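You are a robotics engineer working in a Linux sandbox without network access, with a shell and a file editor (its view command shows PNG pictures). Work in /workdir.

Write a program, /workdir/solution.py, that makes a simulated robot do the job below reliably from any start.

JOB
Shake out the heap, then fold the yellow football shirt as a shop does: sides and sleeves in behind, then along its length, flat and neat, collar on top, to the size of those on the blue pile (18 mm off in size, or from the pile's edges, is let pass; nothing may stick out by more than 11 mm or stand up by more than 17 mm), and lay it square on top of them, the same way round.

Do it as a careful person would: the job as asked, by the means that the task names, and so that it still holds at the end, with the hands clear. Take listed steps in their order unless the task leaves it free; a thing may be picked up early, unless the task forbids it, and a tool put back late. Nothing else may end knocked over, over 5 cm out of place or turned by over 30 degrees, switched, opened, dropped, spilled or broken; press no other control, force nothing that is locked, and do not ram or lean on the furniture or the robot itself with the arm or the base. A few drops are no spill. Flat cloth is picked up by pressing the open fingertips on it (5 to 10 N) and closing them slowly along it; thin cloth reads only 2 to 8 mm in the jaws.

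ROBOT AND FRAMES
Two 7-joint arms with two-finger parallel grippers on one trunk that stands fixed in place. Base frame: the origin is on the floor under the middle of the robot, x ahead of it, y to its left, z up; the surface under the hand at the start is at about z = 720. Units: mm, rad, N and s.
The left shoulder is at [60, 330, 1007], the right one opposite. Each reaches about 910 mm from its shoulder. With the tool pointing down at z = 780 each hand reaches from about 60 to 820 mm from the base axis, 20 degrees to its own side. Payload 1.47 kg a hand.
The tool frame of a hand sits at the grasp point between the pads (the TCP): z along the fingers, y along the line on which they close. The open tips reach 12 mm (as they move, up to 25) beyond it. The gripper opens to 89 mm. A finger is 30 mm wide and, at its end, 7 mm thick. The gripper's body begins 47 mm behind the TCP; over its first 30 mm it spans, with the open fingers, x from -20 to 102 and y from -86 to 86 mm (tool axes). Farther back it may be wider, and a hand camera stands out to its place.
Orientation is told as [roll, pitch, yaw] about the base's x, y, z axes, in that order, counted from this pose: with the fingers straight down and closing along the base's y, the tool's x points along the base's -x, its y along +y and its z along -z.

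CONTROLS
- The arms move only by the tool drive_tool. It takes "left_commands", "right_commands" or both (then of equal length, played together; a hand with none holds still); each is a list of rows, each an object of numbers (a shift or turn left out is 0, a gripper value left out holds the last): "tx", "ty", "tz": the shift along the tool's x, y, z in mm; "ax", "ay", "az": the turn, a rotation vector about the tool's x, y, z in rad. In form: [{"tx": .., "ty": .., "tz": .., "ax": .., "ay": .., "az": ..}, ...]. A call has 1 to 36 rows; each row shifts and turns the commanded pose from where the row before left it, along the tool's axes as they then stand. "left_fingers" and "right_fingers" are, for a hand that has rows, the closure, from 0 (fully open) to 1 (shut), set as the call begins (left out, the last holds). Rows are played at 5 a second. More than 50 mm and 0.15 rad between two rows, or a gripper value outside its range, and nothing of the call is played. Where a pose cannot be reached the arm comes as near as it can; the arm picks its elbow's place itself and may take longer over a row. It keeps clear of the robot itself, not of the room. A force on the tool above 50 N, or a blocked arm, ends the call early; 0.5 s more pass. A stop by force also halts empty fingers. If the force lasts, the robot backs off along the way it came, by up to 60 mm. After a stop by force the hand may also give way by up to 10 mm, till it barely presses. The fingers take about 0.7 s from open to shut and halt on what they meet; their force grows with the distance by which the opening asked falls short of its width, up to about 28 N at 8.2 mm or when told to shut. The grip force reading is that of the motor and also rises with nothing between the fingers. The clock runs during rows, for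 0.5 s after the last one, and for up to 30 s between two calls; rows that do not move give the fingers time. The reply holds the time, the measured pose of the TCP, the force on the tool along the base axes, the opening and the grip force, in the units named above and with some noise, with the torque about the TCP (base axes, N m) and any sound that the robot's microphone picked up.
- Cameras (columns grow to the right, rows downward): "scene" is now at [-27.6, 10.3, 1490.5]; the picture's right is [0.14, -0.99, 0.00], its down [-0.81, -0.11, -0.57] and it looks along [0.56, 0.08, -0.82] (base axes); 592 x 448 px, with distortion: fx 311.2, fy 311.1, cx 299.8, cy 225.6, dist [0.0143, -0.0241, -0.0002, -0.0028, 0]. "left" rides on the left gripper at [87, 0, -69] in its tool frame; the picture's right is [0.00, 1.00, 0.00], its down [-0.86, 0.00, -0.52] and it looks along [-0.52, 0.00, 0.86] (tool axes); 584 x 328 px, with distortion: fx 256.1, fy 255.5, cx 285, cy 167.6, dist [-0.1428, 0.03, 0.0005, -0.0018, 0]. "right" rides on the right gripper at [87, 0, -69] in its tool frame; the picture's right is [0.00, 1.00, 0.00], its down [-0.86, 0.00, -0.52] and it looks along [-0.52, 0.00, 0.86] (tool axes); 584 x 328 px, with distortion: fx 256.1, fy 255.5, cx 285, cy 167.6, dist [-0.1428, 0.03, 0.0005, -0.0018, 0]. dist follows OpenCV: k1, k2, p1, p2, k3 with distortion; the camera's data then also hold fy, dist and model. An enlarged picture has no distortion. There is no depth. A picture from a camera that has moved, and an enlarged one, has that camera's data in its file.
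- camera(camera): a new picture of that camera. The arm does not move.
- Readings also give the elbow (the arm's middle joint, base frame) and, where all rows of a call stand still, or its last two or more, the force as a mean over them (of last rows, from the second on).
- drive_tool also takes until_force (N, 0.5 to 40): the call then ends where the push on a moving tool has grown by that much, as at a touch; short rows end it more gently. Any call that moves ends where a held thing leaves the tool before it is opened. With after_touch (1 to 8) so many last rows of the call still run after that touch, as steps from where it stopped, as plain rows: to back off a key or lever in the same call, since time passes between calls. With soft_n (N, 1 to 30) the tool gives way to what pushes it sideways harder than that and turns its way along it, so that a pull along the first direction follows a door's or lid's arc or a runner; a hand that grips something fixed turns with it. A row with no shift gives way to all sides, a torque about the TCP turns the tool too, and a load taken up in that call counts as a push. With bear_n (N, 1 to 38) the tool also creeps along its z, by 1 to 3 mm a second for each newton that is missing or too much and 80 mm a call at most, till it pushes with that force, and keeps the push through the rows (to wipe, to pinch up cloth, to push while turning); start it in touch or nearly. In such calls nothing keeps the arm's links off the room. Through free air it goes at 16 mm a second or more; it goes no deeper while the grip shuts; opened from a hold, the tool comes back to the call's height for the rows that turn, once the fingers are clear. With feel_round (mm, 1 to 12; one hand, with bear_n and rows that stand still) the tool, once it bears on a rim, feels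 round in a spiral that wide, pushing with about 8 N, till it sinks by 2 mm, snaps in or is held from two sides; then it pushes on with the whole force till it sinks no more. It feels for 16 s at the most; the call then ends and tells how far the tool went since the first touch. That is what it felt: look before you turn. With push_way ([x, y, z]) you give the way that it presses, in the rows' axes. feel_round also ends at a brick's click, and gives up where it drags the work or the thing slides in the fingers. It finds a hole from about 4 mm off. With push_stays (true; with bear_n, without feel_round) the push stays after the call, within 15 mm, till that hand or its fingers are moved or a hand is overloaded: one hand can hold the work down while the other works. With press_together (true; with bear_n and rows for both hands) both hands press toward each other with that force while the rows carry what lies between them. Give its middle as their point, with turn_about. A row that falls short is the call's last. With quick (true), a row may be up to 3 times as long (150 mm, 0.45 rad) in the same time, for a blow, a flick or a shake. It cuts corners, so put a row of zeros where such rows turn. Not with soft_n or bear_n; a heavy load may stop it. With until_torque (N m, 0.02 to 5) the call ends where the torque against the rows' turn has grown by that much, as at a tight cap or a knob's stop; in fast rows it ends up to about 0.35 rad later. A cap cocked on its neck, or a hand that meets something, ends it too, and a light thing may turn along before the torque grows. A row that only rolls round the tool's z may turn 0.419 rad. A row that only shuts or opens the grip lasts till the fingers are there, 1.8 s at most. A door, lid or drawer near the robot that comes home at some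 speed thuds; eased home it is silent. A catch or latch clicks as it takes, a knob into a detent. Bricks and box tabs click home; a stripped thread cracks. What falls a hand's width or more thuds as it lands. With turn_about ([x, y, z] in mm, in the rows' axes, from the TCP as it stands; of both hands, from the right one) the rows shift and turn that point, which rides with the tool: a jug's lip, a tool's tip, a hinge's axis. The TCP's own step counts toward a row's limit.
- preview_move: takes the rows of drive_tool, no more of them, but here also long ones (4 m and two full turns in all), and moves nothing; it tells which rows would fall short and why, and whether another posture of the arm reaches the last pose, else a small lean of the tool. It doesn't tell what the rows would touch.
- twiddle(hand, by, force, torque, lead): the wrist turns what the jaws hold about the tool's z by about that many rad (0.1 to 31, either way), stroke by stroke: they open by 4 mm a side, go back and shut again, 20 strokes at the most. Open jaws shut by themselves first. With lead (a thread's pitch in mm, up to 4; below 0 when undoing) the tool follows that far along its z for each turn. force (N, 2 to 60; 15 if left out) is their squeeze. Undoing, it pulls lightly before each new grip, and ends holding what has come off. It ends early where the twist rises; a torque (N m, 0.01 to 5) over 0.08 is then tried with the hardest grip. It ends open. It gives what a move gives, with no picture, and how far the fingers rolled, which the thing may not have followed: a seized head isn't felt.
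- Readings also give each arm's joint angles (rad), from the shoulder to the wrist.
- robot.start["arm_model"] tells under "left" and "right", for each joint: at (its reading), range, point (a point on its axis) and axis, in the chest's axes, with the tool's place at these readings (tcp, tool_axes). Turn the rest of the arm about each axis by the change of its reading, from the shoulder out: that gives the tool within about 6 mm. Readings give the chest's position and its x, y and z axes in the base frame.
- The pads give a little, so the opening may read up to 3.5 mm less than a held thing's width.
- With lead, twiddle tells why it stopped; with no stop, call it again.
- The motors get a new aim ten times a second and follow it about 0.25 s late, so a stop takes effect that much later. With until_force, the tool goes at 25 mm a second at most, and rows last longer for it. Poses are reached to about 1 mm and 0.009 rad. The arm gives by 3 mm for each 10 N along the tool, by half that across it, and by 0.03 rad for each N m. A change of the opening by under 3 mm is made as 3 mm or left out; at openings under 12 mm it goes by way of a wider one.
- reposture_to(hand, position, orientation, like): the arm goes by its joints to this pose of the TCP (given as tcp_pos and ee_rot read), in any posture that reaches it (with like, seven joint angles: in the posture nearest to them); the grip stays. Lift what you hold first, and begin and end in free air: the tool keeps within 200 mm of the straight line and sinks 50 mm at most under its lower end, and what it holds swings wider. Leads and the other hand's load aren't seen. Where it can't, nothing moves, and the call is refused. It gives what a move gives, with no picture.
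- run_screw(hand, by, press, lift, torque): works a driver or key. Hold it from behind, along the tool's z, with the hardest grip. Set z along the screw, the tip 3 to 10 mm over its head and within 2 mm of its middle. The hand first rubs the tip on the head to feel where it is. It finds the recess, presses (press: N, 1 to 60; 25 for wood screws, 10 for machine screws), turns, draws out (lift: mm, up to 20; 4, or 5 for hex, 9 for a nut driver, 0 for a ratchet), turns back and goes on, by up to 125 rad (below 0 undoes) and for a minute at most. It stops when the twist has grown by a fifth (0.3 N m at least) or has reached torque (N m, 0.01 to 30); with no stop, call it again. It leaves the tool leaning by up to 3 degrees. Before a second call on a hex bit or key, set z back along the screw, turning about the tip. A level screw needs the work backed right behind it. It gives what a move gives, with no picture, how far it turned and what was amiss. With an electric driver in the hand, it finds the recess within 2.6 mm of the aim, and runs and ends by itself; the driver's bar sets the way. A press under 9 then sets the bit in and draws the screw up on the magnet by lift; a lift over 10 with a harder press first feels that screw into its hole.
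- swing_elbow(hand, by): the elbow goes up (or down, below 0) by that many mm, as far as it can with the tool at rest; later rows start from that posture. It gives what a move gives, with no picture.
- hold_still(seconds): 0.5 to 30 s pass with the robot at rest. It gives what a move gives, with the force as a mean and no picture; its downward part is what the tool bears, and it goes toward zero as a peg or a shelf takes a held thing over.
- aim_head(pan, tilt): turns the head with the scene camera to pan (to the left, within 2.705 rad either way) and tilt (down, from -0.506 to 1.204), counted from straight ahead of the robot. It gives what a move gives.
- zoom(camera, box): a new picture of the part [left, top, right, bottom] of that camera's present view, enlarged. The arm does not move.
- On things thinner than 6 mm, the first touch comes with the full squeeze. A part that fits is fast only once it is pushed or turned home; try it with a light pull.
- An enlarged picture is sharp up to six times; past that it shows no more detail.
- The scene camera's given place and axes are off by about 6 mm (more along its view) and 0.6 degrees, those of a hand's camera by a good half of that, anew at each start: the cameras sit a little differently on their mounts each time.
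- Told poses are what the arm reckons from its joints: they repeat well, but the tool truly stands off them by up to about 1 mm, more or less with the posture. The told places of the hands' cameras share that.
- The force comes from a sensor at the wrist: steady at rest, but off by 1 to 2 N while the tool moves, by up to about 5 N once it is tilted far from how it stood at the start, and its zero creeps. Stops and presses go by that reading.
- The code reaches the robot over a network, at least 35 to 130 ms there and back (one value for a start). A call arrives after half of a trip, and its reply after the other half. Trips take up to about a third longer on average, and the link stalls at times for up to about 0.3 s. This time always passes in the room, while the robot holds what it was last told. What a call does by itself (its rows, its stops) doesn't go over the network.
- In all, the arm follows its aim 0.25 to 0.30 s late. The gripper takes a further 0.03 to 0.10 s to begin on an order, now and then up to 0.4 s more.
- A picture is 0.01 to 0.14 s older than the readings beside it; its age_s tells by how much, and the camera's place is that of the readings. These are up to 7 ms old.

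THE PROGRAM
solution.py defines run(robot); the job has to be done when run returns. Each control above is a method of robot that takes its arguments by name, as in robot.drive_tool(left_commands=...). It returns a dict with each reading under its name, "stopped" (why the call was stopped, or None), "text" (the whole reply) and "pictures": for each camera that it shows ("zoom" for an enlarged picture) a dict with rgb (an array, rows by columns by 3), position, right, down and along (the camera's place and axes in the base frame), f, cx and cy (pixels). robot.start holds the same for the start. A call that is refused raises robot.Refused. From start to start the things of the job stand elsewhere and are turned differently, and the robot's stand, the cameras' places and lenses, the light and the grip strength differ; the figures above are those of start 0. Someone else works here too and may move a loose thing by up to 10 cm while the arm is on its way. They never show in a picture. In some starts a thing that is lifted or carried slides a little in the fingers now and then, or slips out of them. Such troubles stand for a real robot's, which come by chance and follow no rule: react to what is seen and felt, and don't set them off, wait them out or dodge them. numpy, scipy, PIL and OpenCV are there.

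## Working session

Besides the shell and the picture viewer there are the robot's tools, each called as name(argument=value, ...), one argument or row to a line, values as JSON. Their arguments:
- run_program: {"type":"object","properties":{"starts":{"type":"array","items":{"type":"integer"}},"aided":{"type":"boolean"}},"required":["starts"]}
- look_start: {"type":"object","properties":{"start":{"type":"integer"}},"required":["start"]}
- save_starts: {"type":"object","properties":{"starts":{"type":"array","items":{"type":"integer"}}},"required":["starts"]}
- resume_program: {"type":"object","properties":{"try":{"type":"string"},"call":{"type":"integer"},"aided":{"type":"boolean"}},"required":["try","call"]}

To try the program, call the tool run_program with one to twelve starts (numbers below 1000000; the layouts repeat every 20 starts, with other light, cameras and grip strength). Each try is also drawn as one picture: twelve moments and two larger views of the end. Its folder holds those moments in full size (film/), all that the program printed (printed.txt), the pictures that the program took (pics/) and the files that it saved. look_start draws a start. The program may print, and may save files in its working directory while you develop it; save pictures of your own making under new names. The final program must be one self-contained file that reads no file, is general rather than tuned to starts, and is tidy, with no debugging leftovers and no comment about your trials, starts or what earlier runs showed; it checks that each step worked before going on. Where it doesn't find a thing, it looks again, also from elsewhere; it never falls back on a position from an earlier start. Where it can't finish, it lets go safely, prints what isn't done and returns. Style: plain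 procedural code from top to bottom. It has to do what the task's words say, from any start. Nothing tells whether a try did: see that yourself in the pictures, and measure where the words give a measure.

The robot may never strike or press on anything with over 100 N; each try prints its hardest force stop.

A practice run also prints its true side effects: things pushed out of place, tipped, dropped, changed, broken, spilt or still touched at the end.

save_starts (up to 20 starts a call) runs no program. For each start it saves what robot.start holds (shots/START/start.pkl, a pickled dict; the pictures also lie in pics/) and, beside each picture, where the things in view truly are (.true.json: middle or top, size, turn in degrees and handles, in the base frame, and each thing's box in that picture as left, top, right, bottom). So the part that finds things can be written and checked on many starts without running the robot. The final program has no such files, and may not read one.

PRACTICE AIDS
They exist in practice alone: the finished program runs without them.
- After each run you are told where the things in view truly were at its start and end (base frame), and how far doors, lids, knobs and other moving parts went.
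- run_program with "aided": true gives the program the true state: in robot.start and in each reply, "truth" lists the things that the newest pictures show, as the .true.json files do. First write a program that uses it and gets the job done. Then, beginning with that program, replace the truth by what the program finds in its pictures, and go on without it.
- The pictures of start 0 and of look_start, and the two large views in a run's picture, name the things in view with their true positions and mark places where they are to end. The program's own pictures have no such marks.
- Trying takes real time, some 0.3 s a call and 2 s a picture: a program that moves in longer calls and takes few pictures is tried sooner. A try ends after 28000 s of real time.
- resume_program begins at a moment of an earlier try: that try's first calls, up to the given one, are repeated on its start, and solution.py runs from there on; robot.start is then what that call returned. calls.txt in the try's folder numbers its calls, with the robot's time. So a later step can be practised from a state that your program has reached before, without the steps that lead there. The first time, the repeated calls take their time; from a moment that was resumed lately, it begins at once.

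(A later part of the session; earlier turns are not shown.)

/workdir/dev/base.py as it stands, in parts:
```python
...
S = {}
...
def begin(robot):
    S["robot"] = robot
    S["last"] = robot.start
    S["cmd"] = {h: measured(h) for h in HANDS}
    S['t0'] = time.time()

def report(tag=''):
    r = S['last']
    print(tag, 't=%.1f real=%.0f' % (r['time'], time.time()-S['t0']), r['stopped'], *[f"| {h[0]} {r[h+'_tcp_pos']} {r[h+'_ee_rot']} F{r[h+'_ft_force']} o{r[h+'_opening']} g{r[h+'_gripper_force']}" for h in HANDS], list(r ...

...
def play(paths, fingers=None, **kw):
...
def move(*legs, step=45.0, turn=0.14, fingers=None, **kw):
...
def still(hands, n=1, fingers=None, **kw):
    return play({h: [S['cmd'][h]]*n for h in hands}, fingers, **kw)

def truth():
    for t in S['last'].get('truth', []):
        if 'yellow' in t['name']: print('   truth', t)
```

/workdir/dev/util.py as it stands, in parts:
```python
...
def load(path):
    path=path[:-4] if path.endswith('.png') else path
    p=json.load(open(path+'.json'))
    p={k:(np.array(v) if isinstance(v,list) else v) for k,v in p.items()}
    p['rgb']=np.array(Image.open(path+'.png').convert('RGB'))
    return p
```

View /workdir/runs/003_start0/film.png

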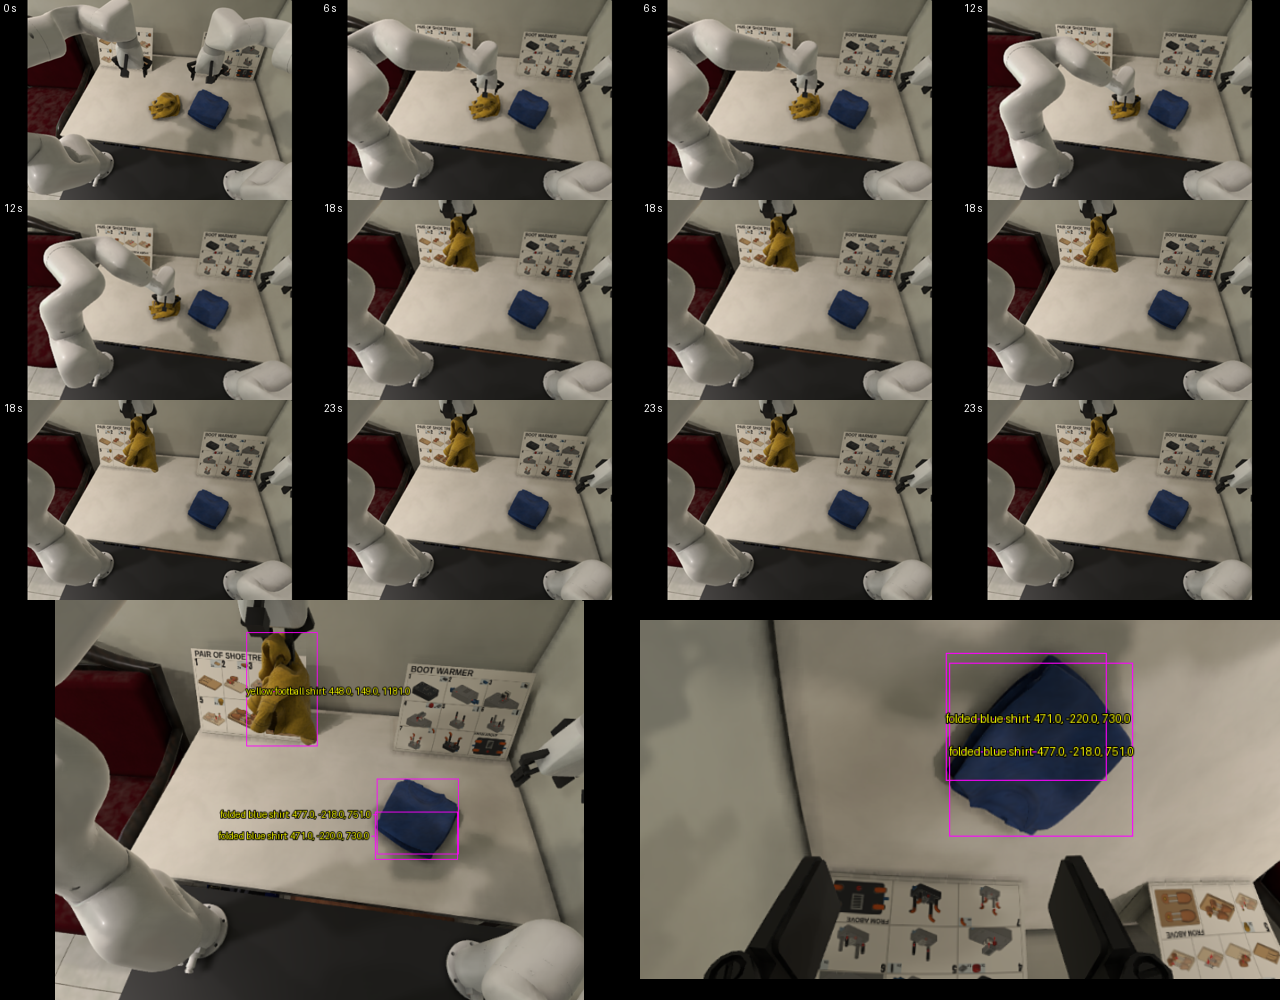

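View /workdir/runs/003_start0/pics/003_zoom.png

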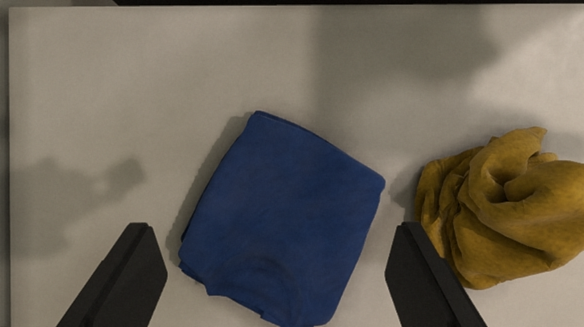

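View /workdir/runs/003_start0/pics/005_zoom.png

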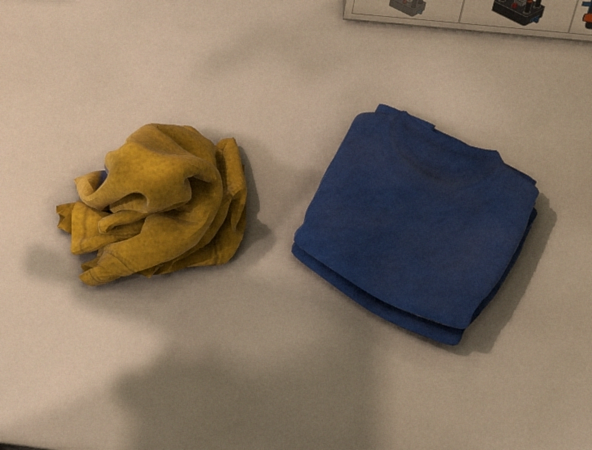

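```bash
cd /workdir/runs/003_start0; cat pics/003_zoom.json; echo; cat pics/005_zoom.json; file pics/*zoom.png
```

```text
{"position": [402.1, -217.4, 1103.9], "right": [-0.0014, 1.0, -0.002], "down": [1.0, 0.0014, 0.0012], "along": [0.0012, -0.002, -1.0], "f": 281.7, "cx": 284.4, "cy": 167.2, "age_s": 0.052}
{"position": [-27.6, 10.1, 1490.5], "right": [0.137, -0.9906, -0.0001], "down": [-0.814, -0.1126, -0.5699], "along": [0.5645, 0.0782, -0.8217], "f": 835.6, "cx": 133.3, "cy": 172.9, "age_s": 0.033}bash: file: command not found
```

```bash
cd /workdir/dev; cat > kin.py <<'E'
import numpy as np, pickle
from scipy.spatial.transform import Rotation as Rot
from scipy.optimize import least_squares
D=pickle.load(open('/workdir/shots/0/start.pkl','rb'))
DOWN = np.diag([-1.0, 1.0, -1.0])
def tool(yaw=0.0, pitch=0.0, roll=0.0):
    return Rot.from_euler("xyz", [roll, pitch, yaw]).as_matrix() @ DOWN
def rotm(a,t):
    K=np.array([[0,-a[2],a[1]],[a[2],0,-a[0]],[-a[1],a[0],0]])
    return np.eye(3)+np.sin(t)*K+(1-np.cos(t))*K@K
def fk(h,q):
    m=D['arm_model'][h]; R=np.eye(3); t=np.zeros(3); pts=[]
    for i in range(7):
        p=np.array(m['point'][i]); a=np.array(m['axis'][i]); a=a/np.linalg.norm(a)
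        pts.append(R@p+t)
        Q=rotm(a,q[i]-m['at'][i])
        t=t+R@(p-Q@p); R=R@Q
    off=np.array([0,0,1007.])
    return R@np.array(m['tcp'])+t+off, R@np.array(m['tool_axes']).T, np.array(pts)+off
def ik(h,p,R,q0=None,w=1.0):
    m=D['arm_model'][h]; rg=np.array(m['range'])
    if q0 is None: q0=np.array([0.7,0,0,2,0,1.2,0.])
    def f(q):
        a,A,_=fk(h,q)
        return np.r_[a-p,200*Rot.from_matrix(A.T@R).as_rotvec(),w*(q-q0)*np.array([.3,.1,1,.1,.5,.1,.05])]
    s=least_squares(f,np.clip(q0,rg[:,0]+.01,rg[:,1]-.01),bounds=(rg[:,0],rg[:,1]))
    return s.x,np.linalg.norm(s.fun[:6])
if __name__=='__main__':
    np.set_printoptions(precision=2,suppress=True)
    for h in ('left','right'):
        p,R,pts=fk(h,np.zeros(7)); print(h,p,R,pts,sep='\n')
    print(fk('left',[0.778, 0.368, -0.157, 2.201, 0.103, 0.579, -2.594]))
E
python3 kin.py
```

```text
left
[ -41.12  329.99 1889.27]
[[-1. -0. -0.]
 [ 0. -1. -0.]
 [-0. -0.  1.]]
[[  60.    330.   1007.  ]
 [  60.    330.   1007.  ]
 [  60.02  329.99 1300.  ]
 [ 112.47  329.99 1299.97]
 [  34.96  330.   1642.48]
 [  34.96  330.   1642.48]
 [ -41.06  330.   1739.47]]
right
[ -41.24 -330.05 1889.34]
[[-1.  0. -0.]
 [-0. -1. -0.]
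 [-0. -0.  1.]]
[[  60.   -330.   1007.  ]
 [  60.   -330.   1007.  ]
 [  60.01 -330.03 1300.  ]
 [ 112.42 -330.03 1299.99]
 [  34.8  -330.01 1642.54]
 [  34.8  -330.01 1642.54]
 [ -41.2  -330.06 1739.54]]
(array([451.65,  51.04, 770.49]), array([[-1., -0.,  0.],
       [-0.,  1., -0.],
       [-0., -0., -1.]]), array([[  60.  ,  330.  , 1007.  ],
       [  60.  ,  330.  , 1007.  ],
       [ 135.09,  256.  , 1280.38],
       [ 175.27,  227.91, 1261.71],
       [ 386.63,   90.47, 1017.27],
       [ 386.63,   90.47, 1017.27],
       [ 451.66,   51.06,  920.29]]))
```

```bash
cd /workdir/dev; cat > e2.py <<'E'
def run(robot):
    begin(robot)
    t=[t for t in robot.start['truth'] if 'yellow' in t['name']][0]
    c=np.array(t['centre']); p=np.array(t['own_corners'][2])
    d=(c-p)[:2]; d/=np.linalg.norm(d)
    g=p[:2]+d*10
    yaw=np.arctan2(d[1],d[0])-np.pi/2
    yaw=(yaw-0.2)%np.pi-np.pi+0.2
    print(g,yaw)
    move({'left':([*g,900],tool(yaw)),'right':([400,-250,1100],tool(-0.5))},{'left':([*g,765],tool(yaw))},fingers={'left':0.5}); report('a')
    r=move({'left':([*g,730],tool(yaw))},until_force=4); report('b')
    r=still(['left'],5,{'left':1},bear_n=6); report('c')
    move({'left':([*g,900],tool(yaw))},{'left':([450,150,1250],tool(0))},{'left':([450,150,1500],tool(0,-1.4))}); report('d')
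    print(S['last']['text'])
    robot.aim_head(pan=0.3,tilt=0.6)
    S['last']=robot.camera(camera='scene'); truth()
    R=tool(0,-1.4)
    path=[]
    for k in range(3):
        path+=[(np.array([450,150,1380.]),R),(np.array([450,150,1380.]),R),(np.array([450,150,1500.]),R),(np.array([450,150,1500.]),R)]
    play({'left':path},quick=True); report('shake')
    S['last']=robot.camera(camera='scene'); truth()
    move({'left':([300,100,1450],tool(0,-1.0))},{'left':([300,100,1250],tool(0,0))},{'left':([700,250,800],tool(0,-0.3))}); report('lay')
    robot.aim_head(pan=0.3,tilt=0.97)
    S['last']=robot.camera(camera='scene'); truth()
    robot.zoom(camera='scene',box=[150,90,450,320])
E
cat base.py e2.py > ../solution.py
```

```text
(no output)
```

run_program(
  starts=[0,3,5,1],
  aided=true,
)

```text
start 0: the program ran to its end; ended at 24 s after 12 calls; force stops 0; side effects: kit shirt is still touched; picture: runs/004_start0/film.png
truly, at the start (base frame, mm): yellow football shirt middle [451.0, 50.0, 755.0], its own corners (two of the hem, then the upper outer ends) [[532.0, 45.0, 722.0], [456.0, 27.0, 721.0], [434.0, 148.0, 721.0], [512.0, -23.0, 723.0]], the middle of its top edge [360.0, 103.0, 721.0], 17% lying open; folded blue shirt middle [477.0, -218.0, 751.0], turned -115.0 degrees; folded blue shirt middle [471.0, -220.0, 730.0], turned -118.0 degrees
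truly, at the end (base frame, mm): yellow football shirt middle [550.0, 197.0, 746.0], its own corners (two of the hem, then the upper outer ends) [[635.0, 221.0, 729.0], [607.0, 301.0, 721.0], [673.0, 307.0, 738.0], [426.0, 37.0, 721.0]], the middle of its top edge [447.0, 214.0, 722.0], 38% lying open; leaflet middle [869.0, 410.0, 853.0], turned -90.0 degrees; folded blue shirt middle [477.0, -218.0, 751.0], turned -115.0 degrees; folded blue shirt middle [471.0, -220.0, 730.0], turned -118.0 degrees
[-0.002, -0.002, -0.497] F[0.0, -0.2, -0.2] o88.8 g0.0 []
d t=11.4 real=65 None | l [451.8, 146.0, 1497.9] [0.045, -1.393, -0.04] F[1.7, -0.2, 1.0] o2.0 g27.8 | r [400.1, -249.8, 1099.6] [-0.002, -0.002, -0.497] F[0.0, 0.2, -0.3] o88.8 g0.0 []
time: 11.4
left_tcp_pos: [451.8, 146.0, 1497.9]
left_ee_rot: [0.045, -1.393, -0.04]
left_ft_force: [1.7, -0.2, 1.0]
left_torque: [0.04, 0.43, 0.07]
left_opening: 2.0
left_gripper_force: 27.8
left_joint angles: [0.621, -0.51, 0.058, 1.682, -0.908, 0.885, -2.293]
left_elbow: [-20.9, 384.0, 1288.0]
right_tcp_pos: [400.1, -249.8, 1099.6]
right_ee_rot: [-0.002, -0.002, -0.497]
right_ft_force: [0.0, 0.2, -0.3]
right_torque: [-0.02, 0.0, 0.0]
right_opening: 88.8
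right_gripper_force: 0.0
right_joint angles: [0.539, -0.443, -0.232, 2.073, -0.103, 1.501, -2.307]
right_elbow: [-2.1, -380.9, 1294.0]
left joints allow a turn about the tool's z of: [0.873, -6.283]
chest position: [0.1, 0.0, 1007.0]
chest axes: [[1.0, 0.0, -0.0001], [0.0, 1.0, 0.0], [0.0001, 0.0, 1.0]]
head pan, tilt: [0.138, 0.965]
   truth {'name': 'yellow football shirt', 'centre': [482.0, 144.0, 1315.0], 'corners': [[588.0, 152.0, 1316.0], [499.0, 228.0, 1323.0], [418.0, 169.0, 1249.0], [518.0, 15.0, 1106.0]], 'top_z': 1521.0, 'own_corners': [[573.0, 158.0, 1356.0], [519.0, 218.0, 1376.0], [457.0, 215.0, 1458.0], [516.0, 28.0, 1103.0]], 'lies_open': 0.13, 'neck': [470.0, 210.0, 1204.0]}
shake t=16.1 real=87 None | l [452.3, 146.1, 1497.6] [0.026, -1.398, -0.028] F[1.6, -0.2, 1.2] o2.0 g27.9 | r [400.0, -249.7, 1099.6] [-0.002, -0.002, -0.497] F[-0.1, 0.0, -0.1] o88.8 g0.1 []
   truth {'name': 'yellow football shirt', 'centre': [481.0, 140.0, 1309.0], 'corners': [[582.0, 148.0, 1337.0], [513.0, 226.0, 1347.0], [422.0, 207.0, 1157.0], [505.0, 9.0, 1108.0]], 'top_z': 1523.0, 'own_corners': [[554.0, 172.0, 1350.0], [501.0, 224.0, 1379.0], [436.0, 147.0, 1421.0], [502.0, 18.0, 1098.0]], 'lies_open': 0.13, 'neck': [473.0, 201.0, 1197.0]}
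lay t=22.4 real=119 None | l [699.3, 250.5, 797.5] [0.005, -0.298, 0.0] F[0.5, 0.1, 0.1] o2.0 g28.1 | r [400.1, -249.8, 1099.7] [-0.002, -0.002, -0.499] F[0.1, 0.1, -0.2] o88.8 g0.0 []
   truth {'name': 'yellow football shirt', 'centre': [550.0, 197.0, 746.0], 'corners': [[745.0, 271.0, 764.0], [685.0, 307.0, 732.0], [346.0, 164.0, 734.0], [431.0, 24.0, 725.0]], 'top_z': 800.0, 'own_corners': [[635.0, 221.0, 729.0], [607.0, 301.0, 721.0], [673.0, 307.0, 738.0], [426.0, 37.0, 721.0]], 'lies_open': 0.38, 'neck': [447.0, 214.0, 722.0]}

start 3: the program ran to its end; ended at 24 s after 12 calls; force stops 0; side effects: kit shirt is still touched; picture: runs/004_start3/film.png
truly, at the start (base frame, mm): yellow football shirt middle [469.0, 70.0, 755.0], its own corners (two of the hem, then the upper outer ends) [[388.0, 74.0, 722.0], [464.0, 93.0, 721.0], [486.0, -28.0, 721.0], [408.0, 143.0, 723.0]], the middle of its top edge [560.0, 17.0, 721.0], 17% lying open; folded blue shirt middle [458.0, -282.0, 751.0], turned -118.0 degrees; folded blue shirt middle [453.0, -283.0, 730.0], turned -121.0 degrees
truly, at the end (base frame, mm): yellow football shirt middle [493.0, 168.0, 738.0], its own corners (two of the hem, then the upper outer ends) [[268.0, 163.0, 731.0], [438.0, 140.0, 758.0], [648.0, 211.0, 772.0], [338.0, 84.0, 726.0]], the middle of its top edge [469.0, 164.0, 760.0], 30% lying open; leaflet middle [869.0, 410.0, 853.0], turned -90.0 degrees; folded blue shirt middle [458.0, -282.0, 751.0], turned -118.0 degrees; folded blue shirt middle [453.0, -283.0, 730.0], turned -121.0 degrees
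-0.002, -0.503] F[-0.2, 0.4, 0.3] o88.9 g0.0 []
d t=12.3 real=67 None | l [452.2, 149.8, 1496.9] [0.012, -1.394, -0.009] F[0.5, -0.5, -0.4] o1.5 g28.1 | r [399.6, -250.1, 1099.7] [0.002, -0.002, -0.503] F[-0.4, -0.1, 0.4] o88.9 g0.1 []
time: 12.3
left_tcp_pos: [452.2, 149.8, 1496.9]
left_ee_rot: [0.012, -1.394, -0.009]
left_ft_force: [0.5, -0.5, -0.4]
left_torque: [0.08, 0.09, 0.08]
left_opening: 1.5
left_gripper_force: 28.1
left_joint angles: [0.562, -0.522, 0.077, 1.698, -0.869, 0.853, -2.309]
left_elbow: [-26.8, 379.7, 1286.8]
right_tcp_pos: [399.6, -250.1, 1099.7]
right_ee_rot: [0.002, -0.002, -0.503]
right_ft_force: [-0.4, -0.1, 0.4]
right_torque: [0.01, -0.06, 0.01]
right_opening: 88.9
right_gripper_force: 0.1
right_joint angles: [1.168, -0.6, -0.658, 2.063, -0.354, 1.573, -2.042]
right_elbow: [37.8, -462.9, 1272.1]
left joints allow a turn about the tool's z of: [0.873, -6.283]
chest position: [0.0, -0.0, 1007.0]
chest axes: [[1.0, 0.0, -0.0001], [0.0, 1.0, 0.0], [0.0001, 0.0, 1.0]]
head pan, tilt: [0.122, 0.965]
   truth {'name': 'yellow football shirt', 'centre': [490.0, 146.0, 1244.0], 'corners': [[566.0, 102.0, 1118.0], [523.0, 229.0, 1061.0], [420.0, 187.0, 1158.0], [445.0, 59.0, 1207.0]], 'top_z': 1514.0, 'own_corners': [[461.0, 195.0, 1011.0], [485.0, 132.0, 1185.0], [472.0, 105.0, 1436.0], [510.0, 144.0, 1020.0]], 'lies_open': 0.1, 'neck': [434.0, 105.0, 1243.0]}
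shake t=16.9 real=90 None | l [451.0, 150.2, 1497.7] [0.005, -1.396, -0.007] F[0.7, -0.4, -0.6] o1.5 g27.5 | r [399.5, -250.1, 1099.7] [0.002, -0.002, -0.503] F[-0.3, 0.0, 0.1] o88.9 g0.1 []
   truth {'name': 'yellow football shirt', 'centre': [485.0, 151.0, 1243.0], 'corners': [[563.0, 125.0, 1114.0], [492.0, 240.0, 1060.0], [418.0, 186.0, 1152.0], [461.0, 59.0, 1203.0]], 'top_z': 1515.0, 'own_corners': [[437.0, 192.0, 1011.0], [482.0, 139.0, 1183.0], [482.0, 105.0, 1438.0], [499.0, 158.0, 1018.0]], 'lies_open': 0.1, 'neck': [439.0, 100.0, 1239.0]}
lay t=22.8 real=122 None | l [700.1, 248.9, 797.4] [0.002, -0.302, -0.002] F[-0.3, -0.4, 0.0] o1.5 g27.8 | r [399.5, -250.2, 1099.7] [0.002, -0.004, -0.503] F[-0.4, -0.4, 0.1] o88.9 g0.1 []
   truth {'name': 'yellow football shirt', 'centre': [493.0, 168.0, 738.0], 'corners': [[725.0, 247.0, 776.0], [696.0, 261.0, 766.0], [268.0, 163.0, 731.0], [386.0, 28.0, 725.0]], 'top_z': 788.0, 'own_corners': [[268.0, 163.0, 731.0], [438.0, 140.0, 758.0], [648.0, 211.0, 772.0], [338.0, 84.0, 726.0]], 'lies_open': 0.3, 'neck': [469.0, 164.0, 760.0]}

start 5: the program ran to its end; ended at 23 s after 12 calls; force stops 0; side effects: kit shirt is still touched; picture: runs/004_start5/film.png
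truly, at the start (base frame, mm): yellow football shirt middle [469.0, 70.0, 755.0], its own corners (two of the hem, then the upper outer ends) [[388.0, 74.0, 722.0], [464.0, 93.0, 721.0], [486.0, -28.0, 721.0], [408.0, 143.0, 723.0]], the middle of its top edge [560.0, 17.0, 721.0], 17% lying open; folded blue shirt middle [530.0, -375.0, 751.0], turned -88.0 degrees; folded blue shirt middle [528.0, -382.0, 730.0], turned -91.0 degrees
truly, at the end (base frame, mm): yellow football shirt middle [557.0, 208.0, 738.0], its own corners (two of the hem, then the upper outer ends) [[531.0, 184.0, 765.0], [603.0, 164.0, 769.0], [718.0, 229.0, 770.0], [297.0, 221.0, 722.0]], the middle of its top edge [523.0, 80.0, 722.0], 41% lying open; leaflet middle [869.0, 410.0, 853.0], turned -90.0 degrees; folded blue shirt middle [530.0, -375.0, 751.0], turned -88.0 degrees; folded blue shirt middle [528.0, -382.0, 730.0], turned -91.0 degrees
02, -0.002, -0.497] F[-0.1, -0.1, 0.1] o88.8 g0.0 []
d t=11.5 real=63 None | l [452.3, 152.7, 1495.9] [-0.016, -1.396, 0.018] F[0.2, 0.0, -0.9] o2.4 g27.4 | r [399.9, -249.6, 1099.3] [-0.002, -0.002, -0.497] F[0.1, -0.2, 0.0] o88.8 g0.0 []
time: 11.5
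left_tcp_pos: [452.3, 152.7, 1495.9]
left_ee_rot: [-0.016, -1.396, 0.018]
left_ft_force: [0.2, 0.0, -0.9]
left_torque: [-0.01, 0.03, 0.0]
left_opening: 2.4
left_gripper_force: 27.4
left_joint angles: [1.401, -0.578, -0.307, 1.669, -1.353, 1.208, -2.142]
left_elbow: [56.0, 449.1, 1279.8]
right_tcp_pos: [399.9, -249.6, 1099.3]
right_ee_rot: [-0.002, -0.002, -0.497]
right_ft_force: [0.1, -0.2, 0.0]
right_torque: [0.02, 0.01, 0.0]
right_opening: 88.8
right_gripper_force: 0.0
right_joint angles: [-0.075, -0.445, 0.236, 2.077, 0.098, 1.499, -2.513]
right_elbow: [-18.9, -312.0, 1292.9]
left joints allow a turn about the tool's z of: [0.873, -5.236]
chest position: [0.1, 0.1, 1006.8]
chest axes: [[1.0, 0.0, -0.0001], [0.0, 1.0, 0.0], [0.0001, 0.0, 1.0]]
head pan, tilt: [-0.003, 0.969]
   truth {'name': 'yellow football shirt', 'centre': [490.0, 160.0, 1319.0], 'corners': [[560.0, 165.0, 1167.0], [491.0, 238.0, 1379.0], [388.0, 135.0, 1165.0], [533.0, 74.0, 1277.0]], 'top_z': 1505.0, 'own_corners': [[460.0, 74.0, 1319.0], [494.0, 91.0, 1362.0], [473.0, 129.0, 1489.0], [422.0, 157.0, 1076.0]], 'lies_open': 0.11, 'neck': [527.0, 106.0, 1230.0]}
shake t=16.0 real=89 None | l [452.1, 153.3, 1496.5] [-0.025, -1.396, 0.026] F[0.0, 0.3, -0.6] o2.4 g27.8 | r [399.9, -249.5, 1099.3] [-0.002, -0.002, -0.497] F[-0.1, 0.0, 0.0] o88.8 g0.1 []
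   truth {'name': 'yellow football shirt', 'centre': [484.0, 158.0, 1306.0], 'corners': [[547.0, 113.0, 1165.0], [489.0, 235.0, 1334.0], [373.0, 149.0, 1085.0], [453.0, 79.0, 1302.0]], 'top_z': 1499.0, 'own_corners': [[448.0, 81.0, 1312.0], [483.0, 97.0, 1359.0], [495.0, 136.0, 1488.0], [385.0, 150.0, 1070.0]], 'lies_open': 0.1, 'neck': [521.0, 96.0, 1219.0]}
lay t=22.0 real=121 None | l [699.4, 250.6, 795.7] [-0.002, -0.299, 0.004] F[-0.3, -0.4, 0.2] o2.4 g27.7 | r [399.9, -249.6, 1099.4] [-0.002, -0.002, -0.497] F[0.0, 0.0, 0.0] o88.8 g0.0 []
   truth {'name': 'yellow football shirt', 'centre': [557.0, 208.0, 738.0], 'corners': [[732.0, 210.0, 726.0], [709.0, 260.0, 766.0], [293.0, 232.0, 730.0], [374.0, 129.0, 721.0]], 'top_z': 793.0, 'own_corners': [[531.0, 184.0, 765.0], [603.0, 164.0, 769.0], [718.0, 229.0, 770.0], [297.0, 221.0, 722.0]], 'lies_open': 0.41, 'neck': [523.0, 80.0, 722.0]}

start 1: the program ran to its end; ended at 24 s after 12 calls; force stops 0; side effects: kit shirt is still touched; picture: runs/004_start1/film.png
truly, at the start (base frame, mm): yellow football shirt middle [451.0, 50.0, 755.0], its own corners (two of the hem, then the upper outer ends) [[532.0, 45.0, 722.0], [456.0, 27.0, 721.0], [434.0, 148.0, 721.0], [512.0, -23.0, 723.0]], the middle of its top edge [360.0, 103.0, 721.0], 17% lying open; folded blue shirt middle [509.0, -215.0, 751.0], turned -93.0 degrees; folded blue shirt middle [506.0, -226.0, 730.0], turned -95.0 degrees
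truly, at the end (base frame, mm): yellow football shirt middle [539.0, 195.0, 743.0], its own corners (two of the hem, then the upper outer ends) [[637.0, 225.0, 722.0], [599.0, 230.0, 724.0], [666.0, 291.0, 733.0], [402.0, 55.0, 721.0]], the middle of its top edge [440.0, 203.0, 722.0], 39% lying open; leaflet middle [869.0, 410.0, 853.0], turned -90.0 degrees; folded blue shirt middle [509.0, -215.0, 751.0], turned -93.0 degrees; folded blue shirt middle [506.0, -226.0, 730.0], turned -95.0 degrees
99.6, -249.8, 1100.1] [0.0, 0.0, -0.498] F[0.0, -0.1, 0.0] o88.8 g0.0 []
d t=11.6 real=59 None | l [452.2, 145.9, 1497.4] [0.014, -1.396, -0.007] F[-0.3, 0.2, -0.8] o2.1 g27.9 | r [399.7, -249.8, 1100.1] [0.0, 0.0, -0.498] F[-0.1, -0.1, 0.1] o88.8 g0.0 []
time: 11.6
left_tcp_pos: [452.2, 145.9, 1497.4]
left_ee_rot: [0.014, -1.396, -0.007]
left_ft_force: [-0.3, 0.2, -0.8]
left_torque: [-0.05, -0.06, -0.06]
left_opening: 2.1
left_gripper_force: 27.9
left_joint angles: [0.607, -0.51, 0.065, 1.686, -0.908, 0.878, -2.285]
left_elbow: [-22.4, 383.2, 1288.0]
right_tcp_pos: [399.7, -249.8, 1100.1]
right_ee_rot: [0.0, 0.0, -0.498]
right_ft_force: [-0.1, -0.1, 0.1]
right_torque: [0.02, -0.01, -0.01]
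right_opening: 88.8
right_gripper_force: 0.0
right_joint angles: [1.206, -0.613, -0.681, 2.056, -0.37, 1.583, -2.028]
right_elbow: [43.1, -468.0, 1269.9]
left joints allow a turn about the tool's z of: [0.873, -6.283]
chest position: [-0.0, 0.1, 1007.1]
chest axes: [[1.0, 0.0, 0.0], [0.0, 1.0, 0.0], [0.0, 0.0, 1.0]]
head pan, tilt: [0.061, 0.969]
   truth {'name': 'yellow football shirt', 'centre': [484.0, 143.0, 1306.0], 'corners': [[579.0, 178.0, 1350.0], [411.0, 207.0, 1150.0], [409.0, 169.0, 1133.0], [537.0, 25.0, 1109.0]], 'top_z': 1528.0, 'own_corners': [[535.0, 176.0, 1345.0], [507.0, 201.0, 1363.0], [493.0, 211.0, 1458.0], [531.0, 36.0, 1104.0]], 'lies_open': 0.13, 'neck': [444.0, 211.0, 1199.0]}
shake t=16.1 real=81 None | l [451.2, 146.4, 1497.7] [0.038, -1.395, -0.033] F[0.1, -0.1, -0.9] o2.1 g27.8 | r [399.7, -250.0, 1100.0] [0.0, 0.0, -0.498] F[0.0, 0.0, -0.1] o88.8 g0.0 []
   truth {'name': 'yellow football shirt', 'centre': [479.0, 142.0, 1297.0], 'corners': [[564.0, 113.0, 1274.0], [539.0, 208.0, 1282.0], [399.0, 185.0, 1158.0], [459.0, 63.0, 1093.0]], 'top_z': 1525.0, 'own_corners': [[507.0, 184.0, 1340.0], [502.0, 212.0, 1368.0], [449.0, 164.0, 1420.0], [526.0, 77.0, 1088.0]], 'lies_open': 0.12, 'neck': [447.0, 199.0, 1194.0]}
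lay t=22.8 real=113 None | l [699.0, 250.4, 798.1] [0.007, -0.299, 0.005] F[-0.6, 0.0, 0.0] o2.1 g28.1 | r [399.7, -249.8, 1100.1] [0.0, 0.0, -0.498] F[-0.1, 0.1, 0.0] o88.8 g0.0 []
   truth {'name': 'yellow football shirt', 'centre': [539.0, 195.0, 743.0], 'corners': [[716.0, 181.0, 739.0], [751.0, 252.0, 766.0], [343.0, 192.0, 731.0], [409.0, 38.0, 730.0]], 'top_z': 800.0, 'own_corners': [[637.0, 225.0, 722.0], [599.0, 230.0, 724.0], [666.0, 291.0, 733.0], [402.0, 55.0, 721.0]], 'lies_open': 0.39, 'neck': [440.0, 203.0, 722.0]}
```

```bash
cd /workdir/runs; ls; tail -n 3 00[4-7]*/printed.txt | cut -c1-200
```

```text
002_start1
003_start0
004_start0
004_start1
004_start3
004_start5
==> 004_start0/printed.txt <==
   truth {'name': 'yellow football shirt', 'centre': [481.0, 140.0, 1309.0], 'corners': [[582.0, 148.0, 1337.0], [513.0, 226.0, 1347.0], [422.0, 207.0, 1157.0], [505.0, 9.0, 1108.0]], 'top_z': 1523.0,
lay t=22.4 real=119 None | l [699.3, 250.5, 797.5] [0.005, -0.298, 0.0] F[0.5, 0.1, 0.1] o2.0 g28.1 | r [400.1, -249.8, 1099.7] [-0.002, -0.002, -0.499] F[0.1, 0.1, -0.2] o88.8 g0.0 []
   truth {'name': 'yellow football shirt', 'centre': [550.0, 197.0, 746.0], 'corners': [[745.0, 271.0, 764.0], [685.0, 307.0, 732.0], [346.0, 164.0, 734.0], [431.0, 24.0, 725.0]], 'top_z': 800.0, 'own

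==> 004_start1/printed.txt <==
   truth {'name': 'yellow football shirt', 'centre': [479.0, 142.0, 1297.0], 'corners': [[564.0, 113.0, 1274.0], [539.0, 208.0, 1282.0], [399.0, 185.0, 1158.0], [459.0, 63.0, 1093.0]], 'top_z': 1525.0
lay t=22.8 real=113 None | l [699.0, 250.4, 798.1] [0.007, -0.299, 0.005] F[-0.6, 0.0, 0.0] o2.1 g28.1 | r [399.7, -249.8, 1100.1] [0.0, 0.0, -0.498] F[-0.1, 0.1, 0.0] o88.8 g0.0 []
   truth {'name': 'yellow football shirt', 'centre': [539.0, 195.0, 743.0], 'corners': [[716.0, 181.0, 739.0], [751.0, 252.0, 766.0], [343.0, 192.0, 731.0], [409.0, 38.0, 730.0]], 'top_z': 800.0, 'own

==> 004_start3/printed.txt <==
   truth {'name': 'yellow football shirt', 'centre': [485.0, 151.0, 1243.0], 'corners': [[563.0, 125.0, 1114.0], [492.0, 240.0, 1060.0], [418.0, 186.0, 1152.0], [461.0, 59.0, 1203.0]], 'top_z': 1515.0
lay t=22.8 real=122 None | l [700.1, 248.9, 797.4] [0.002, -0.302, -0.002] F[-0.3, -0.4, 0.0] o1.5 g27.8 | r [399.5, -250.2, 1099.7] [0.002, -0.004, -0.503] F[-0.4, -0.4, 0.1] o88.9 g0.1 []
   truth {'name': 'yellow football shirt', 'centre': [493.0, 168.0, 738.0], 'corners': [[725.0, 247.0, 776.0], [696.0, 261.0, 766.0], [268.0, 163.0, 731.0], [386.0, 28.0, 725.0]], 'top_z': 788.0, 'own

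==> 004_start5/printed.txt <==
   truth {'name': 'yellow football shirt', 'centre': [484.0, 158.0, 1306.0], 'corners': [[547.0, 113.0, 1165.0], [489.0, 235.0, 1334.0], [373.0, 149.0, 1085.0], [453.0, 79.0, 1302.0]], 'top_z': 1499.0
lay t=22.0 real=121 None | l [699.4, 250.6, 795.7] [-0.002, -0.299, 0.004] F[-0.3, -0.4, 0.2] o2.4 g27.7 | r [399.9, -249.6, 1099.4] [-0.002, -0.002, -0.497] F[0.0, 0.0, 0.0] o88.8 g0.0 []
   truth {'name': 'yellow football shirt', 'centre': [557.0, 208.0, 738.0], 'corners': [[732.0, 210.0, 726.0], [709.0, 260.0, 766.0], [293.0, 232.0, 730.0], [374.0, 129.0, 721.0]], 'top_z': 793.0, 'ow
```

```bash
cd /workdir/dev; cat > sheet.py <<'E'
import sys,glob
from PIL import Image, ImageDraw
def sheet(files,out,cols=3,w=592,h=448):
    rows=(len(files)+cols-1)//cols
    W=Image.new('RGB',(w*cols,h*rows))
    for i,f in enumerate(files):
        im=Image.open(f).convert('RGB'); k=min(w/im.width,h/im.height)
        im=im.resize((int(im.width*k),int(im.height*k)),Image.LANCZOS)
        ImageDraw.Draw(im).text((3,3),'/'.join(f.split('/')[-3:]).replace('pics/','').replace('runs/',''),fill=(255,0,0))
        W.paste(im,((i%cols)*w,(i//cols)*h))
    W.save(out)
if __name__=='__main__':
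    cols=int(sys.argv[1]); w=int(sys.argv[2]); h=int(sys.argv[3])
    sheet(sys.argv[4:],'/tmp/s.png',cols,w,h)
E
ls ../runs/004_start0/pics; cat ../runs/004_start0/calls.txt; head -4 ../runs/004_start0/printed.txt | cut -c1-150; python3 sheet.py 4 444 336 ../runs/004_start*/pics/00[5-9]_scene.png ../runs/004_start*/pics/*zoom.png
```

```text
000_left.json
000_left.png
000_right.json
000_right.png
000_scene.json
000_scene.png
008_scene.json
008_scene.png
010_scene.json
010_scene.png
014_scene.json
014_scene.png
015_zoom.json
015_zoom.png
1 2.1 s drive_tool
2 3.6 s drive_tool
3 6.3 s drive_tool
4 11.4 s drive_tool
5 12.7 s aim_head
6 12.8 s camera
7 16.1 s drive_tool
8 16.2 s camera
9 22.4 s drive_tool
10 23.8 s aim_head
11 23.9 s camera
12 24.0 s zoom
[435.70916864 138.14714546] 0.17176015132820305
a t=2.1 real=4 None | l [435.2, 138.5, 765.0] [-0.003, 0.0, 0.169] F[-0.4, -0.2, 0.5] o44.8 g0.0 | r [400.0, -249.7, 1099.8] [-0.002, -0.003, -0.497] 
b t=3.6 real=16 stopped in row 1 (left hand): the force on the tool changed by as much as was asked; the commanded pose now lies on the row's line, as
c t=6.3 real=36 None | l [436.4, 137.7, 752.2] [-0.007, -0.002, 0.171] F[-0.7, -0.3, 6.7] o2.0 g27.8 | r [399.9, -249.8, 1099.7] [-0.002, -0.002, -0.4
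```

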